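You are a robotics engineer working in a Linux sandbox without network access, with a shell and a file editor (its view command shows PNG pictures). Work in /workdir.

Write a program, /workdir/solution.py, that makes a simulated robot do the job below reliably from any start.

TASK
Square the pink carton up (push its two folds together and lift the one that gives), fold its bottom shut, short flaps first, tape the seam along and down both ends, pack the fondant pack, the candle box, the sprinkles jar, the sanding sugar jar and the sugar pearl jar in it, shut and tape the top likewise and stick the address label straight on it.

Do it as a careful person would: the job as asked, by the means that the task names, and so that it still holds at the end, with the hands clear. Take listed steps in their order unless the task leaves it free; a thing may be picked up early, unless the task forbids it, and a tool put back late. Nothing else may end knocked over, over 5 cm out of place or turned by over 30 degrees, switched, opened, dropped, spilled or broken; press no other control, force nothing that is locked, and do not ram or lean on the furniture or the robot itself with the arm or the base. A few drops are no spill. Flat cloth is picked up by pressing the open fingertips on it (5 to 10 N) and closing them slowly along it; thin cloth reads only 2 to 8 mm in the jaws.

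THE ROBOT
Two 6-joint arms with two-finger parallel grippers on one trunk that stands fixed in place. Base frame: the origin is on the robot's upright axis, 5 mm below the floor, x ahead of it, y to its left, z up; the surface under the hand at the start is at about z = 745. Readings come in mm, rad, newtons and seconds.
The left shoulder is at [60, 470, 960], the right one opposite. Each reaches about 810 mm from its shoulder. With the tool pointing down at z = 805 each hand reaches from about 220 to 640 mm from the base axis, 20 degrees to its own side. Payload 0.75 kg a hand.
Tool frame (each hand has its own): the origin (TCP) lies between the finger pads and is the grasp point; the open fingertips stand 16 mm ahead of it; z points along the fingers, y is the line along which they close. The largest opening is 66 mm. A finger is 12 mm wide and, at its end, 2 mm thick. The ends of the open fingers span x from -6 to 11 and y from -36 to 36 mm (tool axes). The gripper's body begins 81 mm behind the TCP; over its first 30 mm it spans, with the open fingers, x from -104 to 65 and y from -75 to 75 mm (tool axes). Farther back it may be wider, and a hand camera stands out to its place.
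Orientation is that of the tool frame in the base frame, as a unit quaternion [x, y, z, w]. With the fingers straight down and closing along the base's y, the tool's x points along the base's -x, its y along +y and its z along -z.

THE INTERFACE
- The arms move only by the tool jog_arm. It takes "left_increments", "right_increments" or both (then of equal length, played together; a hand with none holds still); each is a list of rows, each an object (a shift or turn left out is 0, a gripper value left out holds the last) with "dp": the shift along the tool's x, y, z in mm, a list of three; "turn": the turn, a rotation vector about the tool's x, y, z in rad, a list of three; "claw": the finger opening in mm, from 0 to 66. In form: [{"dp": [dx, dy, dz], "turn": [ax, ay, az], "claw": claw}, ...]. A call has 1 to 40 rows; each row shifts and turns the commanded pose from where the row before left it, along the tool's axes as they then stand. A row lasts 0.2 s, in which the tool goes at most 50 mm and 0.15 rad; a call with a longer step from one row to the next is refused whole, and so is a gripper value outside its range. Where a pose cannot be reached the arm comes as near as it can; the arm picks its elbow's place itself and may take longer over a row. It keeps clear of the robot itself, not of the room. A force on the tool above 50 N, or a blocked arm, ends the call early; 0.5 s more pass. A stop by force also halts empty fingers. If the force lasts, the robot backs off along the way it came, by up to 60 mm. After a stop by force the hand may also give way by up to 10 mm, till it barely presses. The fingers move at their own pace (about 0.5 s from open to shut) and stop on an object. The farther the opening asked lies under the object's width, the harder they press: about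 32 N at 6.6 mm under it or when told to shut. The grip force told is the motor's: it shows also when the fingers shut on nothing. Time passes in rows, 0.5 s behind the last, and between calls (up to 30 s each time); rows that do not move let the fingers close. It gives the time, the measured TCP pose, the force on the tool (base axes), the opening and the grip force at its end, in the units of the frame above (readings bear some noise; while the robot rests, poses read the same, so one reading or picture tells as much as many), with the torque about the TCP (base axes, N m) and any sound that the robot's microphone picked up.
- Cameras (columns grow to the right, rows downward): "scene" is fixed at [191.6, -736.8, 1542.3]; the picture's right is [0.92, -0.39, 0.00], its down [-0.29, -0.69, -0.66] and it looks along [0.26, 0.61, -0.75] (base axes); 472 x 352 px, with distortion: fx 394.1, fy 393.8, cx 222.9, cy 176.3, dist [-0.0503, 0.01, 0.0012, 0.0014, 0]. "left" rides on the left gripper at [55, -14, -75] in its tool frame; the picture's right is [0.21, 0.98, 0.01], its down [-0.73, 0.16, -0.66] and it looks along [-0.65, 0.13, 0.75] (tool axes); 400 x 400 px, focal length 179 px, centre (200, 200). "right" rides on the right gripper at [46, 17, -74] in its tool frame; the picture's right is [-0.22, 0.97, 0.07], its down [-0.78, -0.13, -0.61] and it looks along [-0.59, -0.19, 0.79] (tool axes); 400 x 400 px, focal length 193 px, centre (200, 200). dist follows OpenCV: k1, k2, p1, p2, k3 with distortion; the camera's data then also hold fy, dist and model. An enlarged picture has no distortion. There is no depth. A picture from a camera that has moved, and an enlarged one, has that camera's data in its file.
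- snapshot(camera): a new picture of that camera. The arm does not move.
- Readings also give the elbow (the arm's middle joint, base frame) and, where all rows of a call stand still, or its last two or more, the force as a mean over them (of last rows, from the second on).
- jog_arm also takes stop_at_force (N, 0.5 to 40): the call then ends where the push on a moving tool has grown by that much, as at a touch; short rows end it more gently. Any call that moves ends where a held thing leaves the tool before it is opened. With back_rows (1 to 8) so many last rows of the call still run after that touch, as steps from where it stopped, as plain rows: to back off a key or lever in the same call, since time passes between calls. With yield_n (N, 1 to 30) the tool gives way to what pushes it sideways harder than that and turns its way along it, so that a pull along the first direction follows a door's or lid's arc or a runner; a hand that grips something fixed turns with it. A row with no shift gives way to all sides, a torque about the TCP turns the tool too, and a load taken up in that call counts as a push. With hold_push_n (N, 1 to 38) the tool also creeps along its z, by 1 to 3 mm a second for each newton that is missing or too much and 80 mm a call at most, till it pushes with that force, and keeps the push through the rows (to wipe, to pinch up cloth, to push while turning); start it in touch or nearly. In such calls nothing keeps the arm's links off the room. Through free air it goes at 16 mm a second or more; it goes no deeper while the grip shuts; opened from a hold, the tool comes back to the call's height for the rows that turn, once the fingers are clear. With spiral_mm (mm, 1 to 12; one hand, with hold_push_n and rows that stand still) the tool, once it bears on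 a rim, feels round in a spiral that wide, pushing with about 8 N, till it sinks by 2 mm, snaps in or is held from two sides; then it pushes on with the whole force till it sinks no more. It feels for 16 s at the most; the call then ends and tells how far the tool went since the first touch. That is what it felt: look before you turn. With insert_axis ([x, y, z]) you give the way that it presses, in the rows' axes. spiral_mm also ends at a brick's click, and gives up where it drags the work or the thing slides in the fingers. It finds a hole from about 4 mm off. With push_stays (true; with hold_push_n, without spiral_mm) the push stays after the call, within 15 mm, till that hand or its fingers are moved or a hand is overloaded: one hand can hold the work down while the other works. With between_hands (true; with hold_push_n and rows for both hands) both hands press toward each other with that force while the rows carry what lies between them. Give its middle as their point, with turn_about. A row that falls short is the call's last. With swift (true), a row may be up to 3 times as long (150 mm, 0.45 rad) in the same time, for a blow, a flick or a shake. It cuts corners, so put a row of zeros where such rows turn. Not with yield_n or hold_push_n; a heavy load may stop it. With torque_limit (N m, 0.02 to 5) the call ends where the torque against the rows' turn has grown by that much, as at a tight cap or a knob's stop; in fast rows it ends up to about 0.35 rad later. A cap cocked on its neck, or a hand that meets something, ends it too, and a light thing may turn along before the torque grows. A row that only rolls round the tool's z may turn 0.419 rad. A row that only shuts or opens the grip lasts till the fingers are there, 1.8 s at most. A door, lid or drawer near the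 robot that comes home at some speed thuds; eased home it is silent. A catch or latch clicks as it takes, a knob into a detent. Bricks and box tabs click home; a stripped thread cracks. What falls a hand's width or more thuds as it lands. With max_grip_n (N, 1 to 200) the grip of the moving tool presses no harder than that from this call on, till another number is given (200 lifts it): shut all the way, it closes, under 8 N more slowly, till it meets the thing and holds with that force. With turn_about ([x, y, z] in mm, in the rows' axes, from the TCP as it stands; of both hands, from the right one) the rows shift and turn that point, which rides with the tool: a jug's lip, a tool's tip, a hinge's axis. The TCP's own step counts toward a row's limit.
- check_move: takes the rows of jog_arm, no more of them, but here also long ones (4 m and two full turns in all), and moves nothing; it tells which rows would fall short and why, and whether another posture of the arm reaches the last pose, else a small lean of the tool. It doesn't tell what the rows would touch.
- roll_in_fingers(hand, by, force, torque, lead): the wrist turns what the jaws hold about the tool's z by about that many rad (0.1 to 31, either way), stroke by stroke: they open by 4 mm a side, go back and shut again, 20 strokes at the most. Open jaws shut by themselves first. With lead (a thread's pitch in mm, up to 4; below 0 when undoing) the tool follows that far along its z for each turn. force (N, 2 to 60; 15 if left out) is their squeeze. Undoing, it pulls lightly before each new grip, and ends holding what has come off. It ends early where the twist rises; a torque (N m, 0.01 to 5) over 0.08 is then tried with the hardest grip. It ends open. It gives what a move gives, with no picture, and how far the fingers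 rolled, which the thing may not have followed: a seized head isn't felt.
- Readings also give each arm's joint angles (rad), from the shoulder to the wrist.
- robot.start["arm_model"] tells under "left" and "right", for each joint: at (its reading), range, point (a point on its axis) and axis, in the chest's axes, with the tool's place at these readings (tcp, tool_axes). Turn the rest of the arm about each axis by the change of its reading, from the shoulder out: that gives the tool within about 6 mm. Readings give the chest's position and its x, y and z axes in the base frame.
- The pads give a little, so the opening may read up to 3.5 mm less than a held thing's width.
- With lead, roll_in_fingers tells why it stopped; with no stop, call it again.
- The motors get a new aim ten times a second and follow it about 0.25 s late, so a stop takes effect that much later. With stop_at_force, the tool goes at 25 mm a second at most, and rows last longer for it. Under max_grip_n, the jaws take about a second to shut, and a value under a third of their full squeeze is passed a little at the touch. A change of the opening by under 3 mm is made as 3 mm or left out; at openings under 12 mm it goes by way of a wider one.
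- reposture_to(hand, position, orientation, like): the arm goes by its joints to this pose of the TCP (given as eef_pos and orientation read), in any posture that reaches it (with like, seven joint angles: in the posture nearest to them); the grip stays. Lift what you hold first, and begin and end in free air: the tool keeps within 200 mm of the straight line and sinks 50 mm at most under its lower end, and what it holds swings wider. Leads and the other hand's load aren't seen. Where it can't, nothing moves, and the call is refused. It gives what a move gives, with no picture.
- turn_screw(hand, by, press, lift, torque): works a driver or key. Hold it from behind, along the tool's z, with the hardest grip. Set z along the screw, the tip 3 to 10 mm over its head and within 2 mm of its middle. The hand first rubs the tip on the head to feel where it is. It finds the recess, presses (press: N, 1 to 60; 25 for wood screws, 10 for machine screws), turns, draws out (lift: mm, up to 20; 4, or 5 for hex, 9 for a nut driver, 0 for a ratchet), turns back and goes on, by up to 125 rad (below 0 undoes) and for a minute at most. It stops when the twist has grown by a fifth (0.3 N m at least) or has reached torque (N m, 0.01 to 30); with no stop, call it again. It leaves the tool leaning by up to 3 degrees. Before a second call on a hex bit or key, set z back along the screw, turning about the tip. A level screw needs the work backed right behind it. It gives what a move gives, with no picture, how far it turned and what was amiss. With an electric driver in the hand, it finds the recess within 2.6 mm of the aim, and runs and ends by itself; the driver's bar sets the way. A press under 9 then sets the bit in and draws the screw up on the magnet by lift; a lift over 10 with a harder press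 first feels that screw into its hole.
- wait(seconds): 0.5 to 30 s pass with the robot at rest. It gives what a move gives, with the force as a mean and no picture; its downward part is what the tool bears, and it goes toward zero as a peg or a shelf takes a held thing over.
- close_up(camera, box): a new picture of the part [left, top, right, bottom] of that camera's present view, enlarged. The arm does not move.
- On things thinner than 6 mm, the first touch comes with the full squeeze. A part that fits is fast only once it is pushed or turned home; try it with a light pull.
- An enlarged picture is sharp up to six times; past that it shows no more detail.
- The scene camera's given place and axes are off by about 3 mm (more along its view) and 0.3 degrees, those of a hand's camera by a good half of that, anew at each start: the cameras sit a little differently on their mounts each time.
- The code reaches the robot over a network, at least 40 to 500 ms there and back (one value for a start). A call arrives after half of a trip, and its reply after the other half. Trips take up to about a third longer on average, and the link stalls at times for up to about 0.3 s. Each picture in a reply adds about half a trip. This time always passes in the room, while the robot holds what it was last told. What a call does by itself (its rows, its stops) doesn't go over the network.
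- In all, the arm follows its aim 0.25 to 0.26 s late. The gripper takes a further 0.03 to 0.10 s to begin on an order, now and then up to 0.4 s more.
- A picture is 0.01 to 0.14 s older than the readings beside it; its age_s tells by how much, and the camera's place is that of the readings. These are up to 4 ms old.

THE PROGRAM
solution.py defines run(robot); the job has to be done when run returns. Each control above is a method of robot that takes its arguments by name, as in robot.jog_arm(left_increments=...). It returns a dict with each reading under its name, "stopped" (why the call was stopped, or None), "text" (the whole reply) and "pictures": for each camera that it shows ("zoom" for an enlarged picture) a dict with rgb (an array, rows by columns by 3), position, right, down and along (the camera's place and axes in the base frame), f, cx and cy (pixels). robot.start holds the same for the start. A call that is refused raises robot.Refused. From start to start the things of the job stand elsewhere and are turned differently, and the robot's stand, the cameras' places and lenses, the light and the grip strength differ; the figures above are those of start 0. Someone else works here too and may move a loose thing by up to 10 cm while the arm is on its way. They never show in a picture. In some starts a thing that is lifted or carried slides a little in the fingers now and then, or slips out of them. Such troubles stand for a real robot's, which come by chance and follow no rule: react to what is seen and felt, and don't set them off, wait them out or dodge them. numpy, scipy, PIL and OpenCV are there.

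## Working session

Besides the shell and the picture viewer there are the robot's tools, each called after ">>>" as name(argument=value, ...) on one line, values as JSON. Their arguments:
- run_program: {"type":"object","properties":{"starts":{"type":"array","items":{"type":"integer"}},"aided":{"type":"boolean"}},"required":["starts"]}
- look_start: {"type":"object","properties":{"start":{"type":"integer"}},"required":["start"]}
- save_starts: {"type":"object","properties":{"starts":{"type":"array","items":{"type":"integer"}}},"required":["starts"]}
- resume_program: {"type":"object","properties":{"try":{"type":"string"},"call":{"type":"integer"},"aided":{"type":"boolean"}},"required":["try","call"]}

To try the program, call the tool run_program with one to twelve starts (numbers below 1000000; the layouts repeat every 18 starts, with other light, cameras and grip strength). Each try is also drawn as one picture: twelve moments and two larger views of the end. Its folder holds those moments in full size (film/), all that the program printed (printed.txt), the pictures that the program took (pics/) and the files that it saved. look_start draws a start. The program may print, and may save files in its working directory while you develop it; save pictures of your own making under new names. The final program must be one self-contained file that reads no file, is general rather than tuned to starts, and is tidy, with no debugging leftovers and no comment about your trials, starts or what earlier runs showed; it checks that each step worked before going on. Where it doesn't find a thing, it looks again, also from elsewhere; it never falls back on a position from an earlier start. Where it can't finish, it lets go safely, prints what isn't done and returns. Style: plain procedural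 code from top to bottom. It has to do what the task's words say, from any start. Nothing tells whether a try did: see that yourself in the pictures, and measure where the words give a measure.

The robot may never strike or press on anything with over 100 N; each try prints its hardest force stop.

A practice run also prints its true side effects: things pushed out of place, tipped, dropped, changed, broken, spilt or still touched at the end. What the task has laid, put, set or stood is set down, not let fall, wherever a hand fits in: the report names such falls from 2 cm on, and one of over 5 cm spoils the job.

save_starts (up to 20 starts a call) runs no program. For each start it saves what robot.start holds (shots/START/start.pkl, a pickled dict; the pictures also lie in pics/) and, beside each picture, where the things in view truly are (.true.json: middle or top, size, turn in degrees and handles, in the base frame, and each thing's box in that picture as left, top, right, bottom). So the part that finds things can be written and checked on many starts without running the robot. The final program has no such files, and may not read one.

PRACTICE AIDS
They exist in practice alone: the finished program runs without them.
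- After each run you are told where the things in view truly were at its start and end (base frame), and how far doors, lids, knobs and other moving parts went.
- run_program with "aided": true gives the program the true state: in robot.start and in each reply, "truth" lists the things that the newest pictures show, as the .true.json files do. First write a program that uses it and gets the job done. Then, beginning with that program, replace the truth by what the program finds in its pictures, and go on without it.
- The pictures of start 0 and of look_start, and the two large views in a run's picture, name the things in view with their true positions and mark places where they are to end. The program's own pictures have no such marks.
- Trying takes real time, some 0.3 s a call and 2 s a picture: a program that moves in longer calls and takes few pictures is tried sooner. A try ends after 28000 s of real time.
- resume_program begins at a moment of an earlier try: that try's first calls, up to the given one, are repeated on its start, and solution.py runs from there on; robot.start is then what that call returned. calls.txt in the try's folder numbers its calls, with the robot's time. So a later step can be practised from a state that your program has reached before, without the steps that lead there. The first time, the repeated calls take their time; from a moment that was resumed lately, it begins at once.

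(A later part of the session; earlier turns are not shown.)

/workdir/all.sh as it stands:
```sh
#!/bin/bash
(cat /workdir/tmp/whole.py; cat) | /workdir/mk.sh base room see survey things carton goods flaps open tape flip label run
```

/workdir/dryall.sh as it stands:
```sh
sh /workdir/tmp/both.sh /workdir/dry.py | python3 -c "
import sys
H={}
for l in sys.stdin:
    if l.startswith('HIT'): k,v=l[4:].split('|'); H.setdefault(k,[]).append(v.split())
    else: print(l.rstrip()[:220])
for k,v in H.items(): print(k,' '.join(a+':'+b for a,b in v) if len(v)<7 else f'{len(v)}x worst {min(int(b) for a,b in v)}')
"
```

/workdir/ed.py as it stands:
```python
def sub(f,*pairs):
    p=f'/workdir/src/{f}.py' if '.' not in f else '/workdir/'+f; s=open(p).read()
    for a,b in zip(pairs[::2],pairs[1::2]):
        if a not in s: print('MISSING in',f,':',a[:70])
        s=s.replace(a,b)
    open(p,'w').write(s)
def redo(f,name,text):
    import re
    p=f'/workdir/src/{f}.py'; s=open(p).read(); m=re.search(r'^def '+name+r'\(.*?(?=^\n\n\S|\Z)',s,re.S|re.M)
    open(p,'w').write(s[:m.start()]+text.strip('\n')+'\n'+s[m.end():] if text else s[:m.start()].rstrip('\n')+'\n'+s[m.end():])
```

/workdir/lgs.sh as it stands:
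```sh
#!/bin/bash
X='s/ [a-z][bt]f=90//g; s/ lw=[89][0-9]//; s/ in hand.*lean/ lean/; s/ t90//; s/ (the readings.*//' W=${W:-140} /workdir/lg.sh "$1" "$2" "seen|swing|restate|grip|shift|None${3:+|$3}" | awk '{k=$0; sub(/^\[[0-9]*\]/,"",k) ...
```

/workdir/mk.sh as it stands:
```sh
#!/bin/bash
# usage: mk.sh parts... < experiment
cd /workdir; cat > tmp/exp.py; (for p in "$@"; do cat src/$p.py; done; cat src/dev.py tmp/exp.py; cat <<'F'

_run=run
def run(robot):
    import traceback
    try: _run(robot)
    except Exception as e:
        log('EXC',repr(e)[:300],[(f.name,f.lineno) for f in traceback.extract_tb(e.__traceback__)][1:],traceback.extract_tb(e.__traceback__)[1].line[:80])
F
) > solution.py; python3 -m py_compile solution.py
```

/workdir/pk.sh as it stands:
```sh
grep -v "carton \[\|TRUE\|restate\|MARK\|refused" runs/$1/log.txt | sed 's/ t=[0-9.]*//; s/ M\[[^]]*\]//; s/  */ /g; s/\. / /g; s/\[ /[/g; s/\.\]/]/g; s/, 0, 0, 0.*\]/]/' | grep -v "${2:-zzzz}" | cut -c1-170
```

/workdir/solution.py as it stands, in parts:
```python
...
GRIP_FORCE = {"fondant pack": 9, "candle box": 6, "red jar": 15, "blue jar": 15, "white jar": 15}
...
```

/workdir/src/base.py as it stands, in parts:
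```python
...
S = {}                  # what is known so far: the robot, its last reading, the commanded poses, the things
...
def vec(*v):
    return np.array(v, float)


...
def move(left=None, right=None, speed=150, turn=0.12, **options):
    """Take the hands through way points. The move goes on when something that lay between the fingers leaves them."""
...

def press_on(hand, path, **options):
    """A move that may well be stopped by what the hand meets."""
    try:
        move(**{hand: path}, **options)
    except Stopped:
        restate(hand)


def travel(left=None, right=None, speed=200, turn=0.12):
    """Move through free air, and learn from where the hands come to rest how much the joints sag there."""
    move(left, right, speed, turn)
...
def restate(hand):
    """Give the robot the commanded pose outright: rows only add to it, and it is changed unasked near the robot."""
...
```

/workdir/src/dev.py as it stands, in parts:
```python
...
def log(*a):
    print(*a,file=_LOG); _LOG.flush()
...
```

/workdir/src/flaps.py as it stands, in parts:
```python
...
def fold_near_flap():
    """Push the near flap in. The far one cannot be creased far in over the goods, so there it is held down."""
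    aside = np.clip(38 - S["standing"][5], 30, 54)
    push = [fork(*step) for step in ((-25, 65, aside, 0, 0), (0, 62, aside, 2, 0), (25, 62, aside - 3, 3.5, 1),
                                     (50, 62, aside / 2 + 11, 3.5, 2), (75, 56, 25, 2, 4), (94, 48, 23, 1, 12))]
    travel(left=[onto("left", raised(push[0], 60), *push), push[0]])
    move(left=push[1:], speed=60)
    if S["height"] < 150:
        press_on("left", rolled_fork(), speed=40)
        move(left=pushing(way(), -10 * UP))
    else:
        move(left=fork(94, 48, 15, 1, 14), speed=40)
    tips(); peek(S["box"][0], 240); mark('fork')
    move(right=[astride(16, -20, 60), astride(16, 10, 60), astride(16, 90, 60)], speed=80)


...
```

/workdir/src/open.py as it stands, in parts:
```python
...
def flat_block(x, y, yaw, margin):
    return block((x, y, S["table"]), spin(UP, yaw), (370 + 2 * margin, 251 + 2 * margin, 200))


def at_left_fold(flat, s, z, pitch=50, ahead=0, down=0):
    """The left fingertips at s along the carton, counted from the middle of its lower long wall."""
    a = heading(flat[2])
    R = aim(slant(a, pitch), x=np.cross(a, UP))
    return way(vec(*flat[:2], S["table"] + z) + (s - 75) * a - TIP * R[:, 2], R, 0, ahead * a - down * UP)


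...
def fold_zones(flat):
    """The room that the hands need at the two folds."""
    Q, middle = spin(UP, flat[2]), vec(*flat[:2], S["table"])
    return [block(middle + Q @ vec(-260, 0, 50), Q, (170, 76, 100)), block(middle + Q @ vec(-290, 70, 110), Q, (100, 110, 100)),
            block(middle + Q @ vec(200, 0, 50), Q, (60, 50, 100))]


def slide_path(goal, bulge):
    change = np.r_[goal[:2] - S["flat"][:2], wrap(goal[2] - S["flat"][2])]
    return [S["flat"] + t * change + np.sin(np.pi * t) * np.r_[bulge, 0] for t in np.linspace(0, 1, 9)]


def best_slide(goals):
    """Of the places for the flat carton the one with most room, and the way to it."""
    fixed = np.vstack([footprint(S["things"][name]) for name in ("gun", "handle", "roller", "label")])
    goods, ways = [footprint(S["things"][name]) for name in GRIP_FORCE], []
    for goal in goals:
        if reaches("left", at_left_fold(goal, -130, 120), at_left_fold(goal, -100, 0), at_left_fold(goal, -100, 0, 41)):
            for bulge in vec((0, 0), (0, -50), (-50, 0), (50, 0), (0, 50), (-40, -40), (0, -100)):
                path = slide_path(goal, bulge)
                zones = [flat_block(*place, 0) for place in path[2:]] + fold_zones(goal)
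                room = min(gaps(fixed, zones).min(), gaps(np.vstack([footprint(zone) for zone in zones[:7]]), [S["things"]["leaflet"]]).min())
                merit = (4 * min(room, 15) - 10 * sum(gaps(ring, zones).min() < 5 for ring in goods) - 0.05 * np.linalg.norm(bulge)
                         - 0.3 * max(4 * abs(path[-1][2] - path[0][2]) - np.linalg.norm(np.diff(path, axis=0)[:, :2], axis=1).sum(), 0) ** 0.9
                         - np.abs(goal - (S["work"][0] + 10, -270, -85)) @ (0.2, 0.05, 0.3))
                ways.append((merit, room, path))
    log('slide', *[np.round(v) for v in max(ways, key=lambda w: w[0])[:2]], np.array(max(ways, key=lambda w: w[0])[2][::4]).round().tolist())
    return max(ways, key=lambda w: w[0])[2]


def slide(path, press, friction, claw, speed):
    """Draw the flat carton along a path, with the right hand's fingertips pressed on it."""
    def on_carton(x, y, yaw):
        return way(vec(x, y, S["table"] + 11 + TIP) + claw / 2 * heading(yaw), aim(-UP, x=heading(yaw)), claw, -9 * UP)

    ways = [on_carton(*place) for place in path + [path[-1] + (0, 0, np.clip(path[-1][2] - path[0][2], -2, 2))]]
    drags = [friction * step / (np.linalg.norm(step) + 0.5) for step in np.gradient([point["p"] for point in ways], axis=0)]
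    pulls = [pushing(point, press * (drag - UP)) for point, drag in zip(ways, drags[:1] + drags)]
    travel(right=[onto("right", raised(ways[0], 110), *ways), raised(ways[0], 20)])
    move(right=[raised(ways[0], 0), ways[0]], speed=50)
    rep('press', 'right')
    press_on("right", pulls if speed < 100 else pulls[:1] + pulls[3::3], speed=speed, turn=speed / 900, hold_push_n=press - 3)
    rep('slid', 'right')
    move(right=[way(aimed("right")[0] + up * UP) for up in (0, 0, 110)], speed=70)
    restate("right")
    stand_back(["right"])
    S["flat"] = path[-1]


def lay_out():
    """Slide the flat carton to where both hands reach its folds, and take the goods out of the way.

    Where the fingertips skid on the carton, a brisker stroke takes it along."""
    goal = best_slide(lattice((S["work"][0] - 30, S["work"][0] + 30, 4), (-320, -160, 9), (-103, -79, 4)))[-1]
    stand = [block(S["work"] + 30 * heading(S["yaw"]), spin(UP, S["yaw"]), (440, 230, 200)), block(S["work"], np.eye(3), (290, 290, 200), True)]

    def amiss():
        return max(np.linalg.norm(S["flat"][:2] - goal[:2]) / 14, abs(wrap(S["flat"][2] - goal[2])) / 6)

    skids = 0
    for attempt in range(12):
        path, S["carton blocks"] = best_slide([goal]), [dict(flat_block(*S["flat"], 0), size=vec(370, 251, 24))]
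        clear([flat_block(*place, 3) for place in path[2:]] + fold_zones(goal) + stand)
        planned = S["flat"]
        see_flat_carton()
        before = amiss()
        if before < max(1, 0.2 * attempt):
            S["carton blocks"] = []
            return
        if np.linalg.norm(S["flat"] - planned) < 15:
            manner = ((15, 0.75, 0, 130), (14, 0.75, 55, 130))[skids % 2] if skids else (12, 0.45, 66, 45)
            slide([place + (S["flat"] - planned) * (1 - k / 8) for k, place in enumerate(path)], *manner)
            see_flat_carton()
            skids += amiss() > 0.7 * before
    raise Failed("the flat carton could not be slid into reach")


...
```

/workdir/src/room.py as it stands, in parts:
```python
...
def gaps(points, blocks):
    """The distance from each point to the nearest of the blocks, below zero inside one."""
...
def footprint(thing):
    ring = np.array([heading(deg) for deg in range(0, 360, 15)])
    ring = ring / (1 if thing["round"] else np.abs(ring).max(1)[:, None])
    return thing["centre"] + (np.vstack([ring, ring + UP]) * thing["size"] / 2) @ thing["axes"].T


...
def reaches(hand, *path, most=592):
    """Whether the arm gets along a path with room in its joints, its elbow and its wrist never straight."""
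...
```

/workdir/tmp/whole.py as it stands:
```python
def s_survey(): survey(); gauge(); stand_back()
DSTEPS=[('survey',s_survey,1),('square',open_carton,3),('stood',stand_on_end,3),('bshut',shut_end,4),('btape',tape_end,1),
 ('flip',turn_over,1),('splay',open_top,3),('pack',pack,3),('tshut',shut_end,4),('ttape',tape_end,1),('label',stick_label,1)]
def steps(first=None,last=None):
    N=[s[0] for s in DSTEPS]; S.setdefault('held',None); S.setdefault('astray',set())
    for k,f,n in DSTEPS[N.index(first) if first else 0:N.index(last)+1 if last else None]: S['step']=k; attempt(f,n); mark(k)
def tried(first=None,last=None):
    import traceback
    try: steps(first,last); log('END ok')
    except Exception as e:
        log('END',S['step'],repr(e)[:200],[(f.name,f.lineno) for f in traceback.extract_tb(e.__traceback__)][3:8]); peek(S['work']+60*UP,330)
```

```bash
cd /workdir && for d in runs/13[15]_start*; do echo -n "${d#runs/}:$(grep -c '] slid' $d/log.txt) "; done; echo; for r in 135_start21 131_start2; do echo == $r; sed -n '1,/MARK square/p' runs/$r/log.txt | grep "slid\|press\|carton \[\|stopped" | sed 's/ t=[0-9.]*//; s/  */ /g; s/\.0//g; s/\. / /g; s/\[ /[/g; s/\.\]/]/g; s/ err.*//; s/(the readings.*//; s/ M\[.*//; s/stopped in.*limit//; s/| r //; s/,//g' | awk '/^slide/{printf "\n"} {printf "%s ; ",$0}' | cut -c1-300 | head -14; done
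```

```text
131_start1:1 131_start10:1 131_start15:2 131_start16:1 131_start2:22 131_start3:2 131_start5:2 131_start8:1 135_start10:1 135_start21:11 135_start22:1 135_start24:1 135_start29:1 135_start34:1 135_start35:1 135_start5:1 
== 135_start21

slide 31 15 [[422 -238 -60] [413 -299 -69] [405 -260 -79]] ; 
slide 31 15 [[422 -238 -60] [413 -299 -69] [405 -260 -79]] ; [67] carton [421 -239 -60] ; [69] press p[439 -265 764] e[2 2 1] F[-6 -4 17] ; [70] slid p[414 -293 764] e[4 -1 2] F[12 -6 8] ; [76] carton [405 -245 -68] ; 
slide 51 15 [[405 -245 -68] [405 -303 -73] [405 -260 -79]] ; [79] carton [405 -245 -68] ; [81] press p[418 -276 764] e[0 -1 1] F[3 1 18] ; [82] slid p[402 -281 764] e[-8 11 2] F[6 1 2] ; [88] carton [399 -254 -66] ; 
slide 51 15 [[399 -254 -66] [402 -307 -72] [405 -260 -79]] ; [91] carton [399 -254 -66] ; [93] press p[408 -278 764] e[-2 0 1] F[-4 -1 23] ;  [94]  at 50 N  ; [95] slid p[415 -326 765] e[0 -3 0] F[-3 -3 9] ; [102] carton [418 -298 -94] ; 
slide 51 15 [[418 -298 -94] [361 -279 -86] [405 -260 -79]] ; [105] carton [418 -298 -94] ; [107] press p[416 -299 764] e[-1 -1 1] F[-1 -3 22] ;  [108]  at 65 N  ; [109] slid p[362 -275 764] e[0 0 0] F[0 0 7] ; [115] carton [369 -275 -90] ; 
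slide 52 15 [[369 -275 -90] [387 -268 -85] [405 -260 -79]] ; [118] carton [369 -275 -90] ; [120] press p[371 -300 764] e[3 2 1] F[-9 -4 19] ;  [121]  at 61 N  ; [122] slid p[384 -299 764] e[0 0 0] F[0 0 7] ; [129] carton [376 -273 -90] ; 
slide 51 15 [[376 -273 -90] [341 -266 -85] [405 -260 -79]] ; [132] carton [376 -273 -90] ; [134] press p[377 -273 764] e[1 -1 1] F[-3 -3 21] ;  [135]  at 62 N  ; [136] slid p[340 -264 764] e[0 0 0] F[0 0 7] ; [142] carton [339 -265 -88] ; 
slide 54 15 [[339 -265 -88] [372 -262 -84] [405 -260 -79]] ; [145] carton [339 -265 -88] ; [147] press p[339 -293 764] e[-1 -1 1] F[-3 -3 26] ;  [148]  at 58 N  ; [149] slid p[342 -293 765] e[1 0 0] F[0 -1 5] ; [155] carton [340 -264 -88] ; 
slide 54 15 [[340 -264 -88] [372 -262 -83] [405 -260 -79]] ; [158] carton [340 -264 -88] ; [160] press p[340 -267 764] e[1 -3 1] F[0 -4 22] ;  [161]  at 70 N  ; [162] slid p[345 -264 764] e[0 0 0] F[-1 0 7] ; [168] carton [345 -263 -89] ; 
slide 54 15 [[345 -263 -89] [375 -261 -84] [405 -260 -79]] ; [171] carton [345 -263 -89] ; [173] press p[343 -293 764] e[-1 -3 1] F[-7 -6 28] ;  [174]  at 70 N  ; [175] slid p[351 -292 765] e[0 0 0] F[-2 -1 8] ; [181] carton [350 -261 -89] ; 
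slide 54 15 [[350 -261 -89] [378 -261 -84] [405 -260 -79]] ; [184] carton [350 -261 -89] ; [186] press p[348 -259 764] e[-1 1 1] F[-2 0 20] ;  [187]  at 67 N  ; [188] slid p[354 -257 765] e[0 0 0] F[0 0 6] ; [194] carton [357 -259 -90] ; 
slide 54 15 [[357 -259 -90] [381 -260 -85] [405 -260 -79]] ; [197] carton [357 -259 -90] ; [199] press p[357 -287 764] e[1 -1 1] F[0 -3 24] ;  [200]  at 64 N  ; [201] slid p[372 -289 765] e[-1 0 0] F[-2 0 7] ; [207] carton [380 -257 -88] ; 
slide 51 15 [[380 -257 -88] [393 -308 -84] [405 -260 -79]] ; [210] carton [380 -257 -88] ; [236] carton [373 -198 -90 85] ; 
== 131_start2

slide 29 27 [[348 -210 -95] [377 -195 -87] [405 -180 -79]] ; 
slide 29 27 [[348 -210 -95] [377 -195 -87] [405 -180 -79]] ; [66] carton [348 -210 -95] ; [68] press p[344 -241 768] e[0 1 0] F[-12 -6 21] ; [69] slid p[414 -215 768] e[2 -3 1] F[-14 -8 12] ; [75] carton [352 -208 -95] ; 
slide 49 27 [[352 -208 -95] [379 -194 -87] [405 -180 -79]] ; [78] carton [352 -208 -95] ; [80] press p[348 -236 768] e[-1 -1 0] F[1 0 19] ; [81] slid p[416 -205 769] e[5 2 1] F[-11 -5 7] ; [88] carton [397 -185 -86] ; 
slide 47 27 [[397 -185 -86] [351 -182 -83] [405 -180 -79]] ; [91] carton [397 -185 -86] ; [93] press p[396 -215 769] e[-2 -3 1] F[-10 -7 22] ; [94] slid p[421 -208 769] e[10 -2 1] F[-13 0 11] ; [100] carton [424 -173 -90] ; 
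slide 47 27 [[424 -173 -90] [365 -176 -84] [405 -180 -79]] ; [103] carton [424 -173 -90] ; [105] press p[423 -176 768] e[-1 -3 1] F[-2 -4 20] ; [106] slid p[402 -175 768] e[-3 4 0] F[-29 -7 27] ; [113] carton [414 -173 -92] ; 
slide 47 27 [[414 -173 -92] [359 -176 -86] [405 -180 -79]] ; [116] carton [414 -173 -92] ; [118] press p[412 -200 768] e[0 -1 1] F[3 1 17] ; [119] slid p[420 -209 768] e[9 -3 0] F[-11 -1 10] ; [125] carton [425 -171 -92] ; 
slide 47 27 [[425 -171 -92] [365 -176 -86] [405 -180 -79]] ; [128] carton [425 -171 -92] ; [130] press p[423 -170 769] e[-2 1 1] F[-3 -1 19] ; [131] slid p[402 -176 768] e[-2 3 0] F[-28 -5 27] ; [137] carton [417 -176 -92] ; 
slide 47 27 [[417 -176 -92] [361 -178 -86] [405 -180 -79]] ; [140] carton [416 -176 -92] ; [142] press p[415 -205 769] e[0 -2 1] F[-15 -13 22] ; [143] slid p[419 -206 768] e[8 0 1] F[-14 -1 12] ; [149] carton [420 -170 -94] ; 
slide 47 27 [[420 -170 -94] [362 -175 -86] [405 -180 -79]] ; [152] carton [420 -170 -94] ; [154] press p[418 -172 769] e[-2 -2 1] F[-4 -4 19] ; [155] slid p[403 -181 768] e[-1 -1 0] F[-31 -8 29] ; [161] carton [406 -180 -96] ; 
slide 47 27 [[406 -180 -96] [356 -180 -88] [405 -180 -79]] ; [164] carton [406 -180 -96] ; [166] press p[402 -210 769] e[0 -3 1] F[0 -1 19] ; [167] slid p[422 -211 769] e[11 -4 1] F[-13 -3 12] ; [173] carton [432 -175 -94] ; 
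slide 47 27 [[432 -175 -94] [368 -178 -87] [405 -180 -79]] ; [176] carton [432 -175 -94] ; [178] press p[428 -175 769] e[-3 -1 1] F[-1 0 21] ; [179] slid p[402 -175 768] e[-3 4 0] F[-28 -6 26] ; [185] carton [416 -176 -96] ; 
slide 47 27 [[416 -176 -96] [360 -178 -88] [405 -180 -79]] ; [188] carton [416 -176 -96] ; [190] press p[412 -201 769] e[-1 1 1] F[-13 -10 23] ; [191] slid p[416 -202 768] e[5 5 1] F[-17 -3 16] ; [197] carton [429 -170 -94] ; 
slide 47 27 [[429 -170 -94] [367 -175 -87] [405 -180 -79]] ; [200] carton [429 -170 -94] ; [202] press p[427 -168 769] e[-2 1 1] F[2 2 18] ; [203] slid p[402 -180 768] e[-2 0 1] F[-30 -8 30] ; [209] carton [414 -181 -98] ; RETRY open_carton Failed('the flat carton could not be slid into reach') ; 
```

```bash
cd /workdir && cat > tmp/e.py <<'E'
from ed import *
redo('open','best_slide','''
def left_fold_in_reach(flat):
    return reaches("left", at_left_fold(flat, -130, 120), at_left_fold(flat, -100, 0), at_left_fold(flat, -100, 0, 41))


def tools_outline():
    return np.vstack([footprint(S["things"][name]) for name in ("gun", "handle", "roller", "label")])


def lies_well(flat):
    """Whether the flat carton can be squared up where it lies."""
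    return ((np.abs(flat - (S["work"][0], -240, -89)) < (42, 90, 17)).all() and left_fold_in_reach(flat)
            and gaps(tools_outline(), [flat_block(*flat, 0)] + fold_zones(flat)).min() > 8)


def best_slide(goals):
    """Of the places for the flat carton the one with most room, and the way to it."""
    tools, goods, ways = tools_outline(), [footprint(S["things"][name]) for name in GRIP_FORCE], []
    for goal in filter(left_fold_in_reach, goals):
        for bulge in vec((0, 0), (0, -50), (-50, 0), (50, 0), (0, 50), (-40, -40), (0, -100)):
            path = slide_path(goal, bulge)
            zones = [flat_block(*place, 0) for place in path[2:]] + fold_zones(goal)
            room = min(gaps(tools, zones).min(), gaps(np.vstack([footprint(zone) for zone in zones[:7]]), [S["things"]["leaflet"]]).min())
            merit = (4 * min(room, 15) - 10 * sum(gaps(ring, zones).min() < 5 for ring in goods) - 0.05 * np.linalg.norm(bulge)
                     - 0.3 * max(4 * abs(path[-1][2] - path[0][2]) - np.linalg.norm(np.diff(path, axis=0)[:, :2], axis=1).sum(), 0) ** 0.9
                     - np.abs(goal - (S["work"][0] + 10, -270, -85)) @ (0.2, 0.05, 0.3))
            ways.append((merit, room, path))
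    log('slide', *[np.round(v) for v in max(ways, key=lambda w: w[0])[:2]], np.array(max(ways, key=lambda w: w[0])[2][::4]).round().tolist())
    return max(ways, key=lambda w: w[0])[2]
''')
sub('open','''        path, S["carton blocks"] = best_slide([goal])''','''        goal = S["flat"] if attempt and lies_well(S["flat"]) else goal
        path, S["carton blocks"] = best_slide([goal])''',
'''((15, 0.75, 0, 130), (14, 0.75, 55, 130))[skids % 2] if skids else (12, 0.45, 66, 45)''',
'''((12, 0.7 if skids else 0.45, 66, 45), (14, 0.75, 55, 130), (15, 0.75, 0, 130))[skids % 3]''',
'''    press_on("right", pulls if''','''    stopped = press_on("right", pulls if''',
'''    S["flat"] = path[-1]
''','''    S["flat"] = path[-1]
    return stopped
''','''with the right hand's fingertips pressed on it."""''','''with the right hand's fingertips pressed on it. Tells whether they jammed."""''',
'''            slide([place +''','''            jammed = slide([place +''',
'''            skids += amiss() > 0.7 * before''','''            skids = 3 if jammed else skids + (amiss() > 0.7 * before)''',
'a brisker stroke takes it along.','a brisker stroke takes it along; where they jam, a slower one.')
redo('base','press_on','''
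def press_on(hand, path, **options):
    """A move that may well be stopped by what the hand meets. Tells whether it was."""
    try:
        move(**{hand: path}, **options)
    except Stopped:
        restate(hand)
        return True
    return False
''')
E
PYTHONPATH=. python3 tmp/e.py; echo "def run(robot): dev_begin(robot); tried()" | ./all.sh; sh dryall.sh 2>&1 | grep -v "platform\|hold_seam"
```

```text
10 WORK [ 355. -165.  744.] -10.5
pack:pick l label  1:-8
splay:splay l q5  10:-1
pack:pick r carton  11:-2
pack:put l blue jar  16:0
```

```bash
cd /workdir && V="pickl label" L=pack python3 -W ignore dry.py 1 | cut -c1-150 | tail -22
```

```text
    slide 12.0 8.0 [[432.0, -258.0, -87.0], [409.0, -259.0, -91.0], [385.0, -260.0, -95.0]]
    slide 12.0 8.0 [[432.0, -258.0, -87.0], [409.0, -259.0, -91.0], [385.0, -260.0, -95.0]]
    shift red jar left 37 [273.3 195.6 799.1]
    shift white jar left 37 [395.6 268.9 798.7]
    slide 22.0 8.0 [[385.0, -260.0, -95.0], [385.0, -260.0, -95.0], [385.0, -260.0, -95.0]]
    swing 153.39701049398857 [ 50. -50. -15.]
    shift red jar left 35 [346.7 342.2 799.1]
    shift white jar left 36 [248.9 342.2 798.7]
pack:pick l label -2 [-65. 305.  58.] [-155. -215.  300.]
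pack:pick l label -2 [-65. 305.  45.] [-155. -215.  300.]
pack:pick l label -8 [-65. 305.  32.] [-155. -215.  300.]
pack:pick l label -8 [-65. 305.  32.] [-155. -215.  300.]
    shift fondant pack left 87 [320.7  25.2 767.9]
    shift candle box left 87 [320.7  25.2 760.3]
    shift red jar left 87 [320.7  25.2 799.1]
    shift blue jar left 87 [320.7  25.2 799.4]
    shift white jar left 87 [320.7  25.2 798.7]
HIT btape:hold_seam l carton | 1 0
HIT pack:pick l label | 1 -8
```

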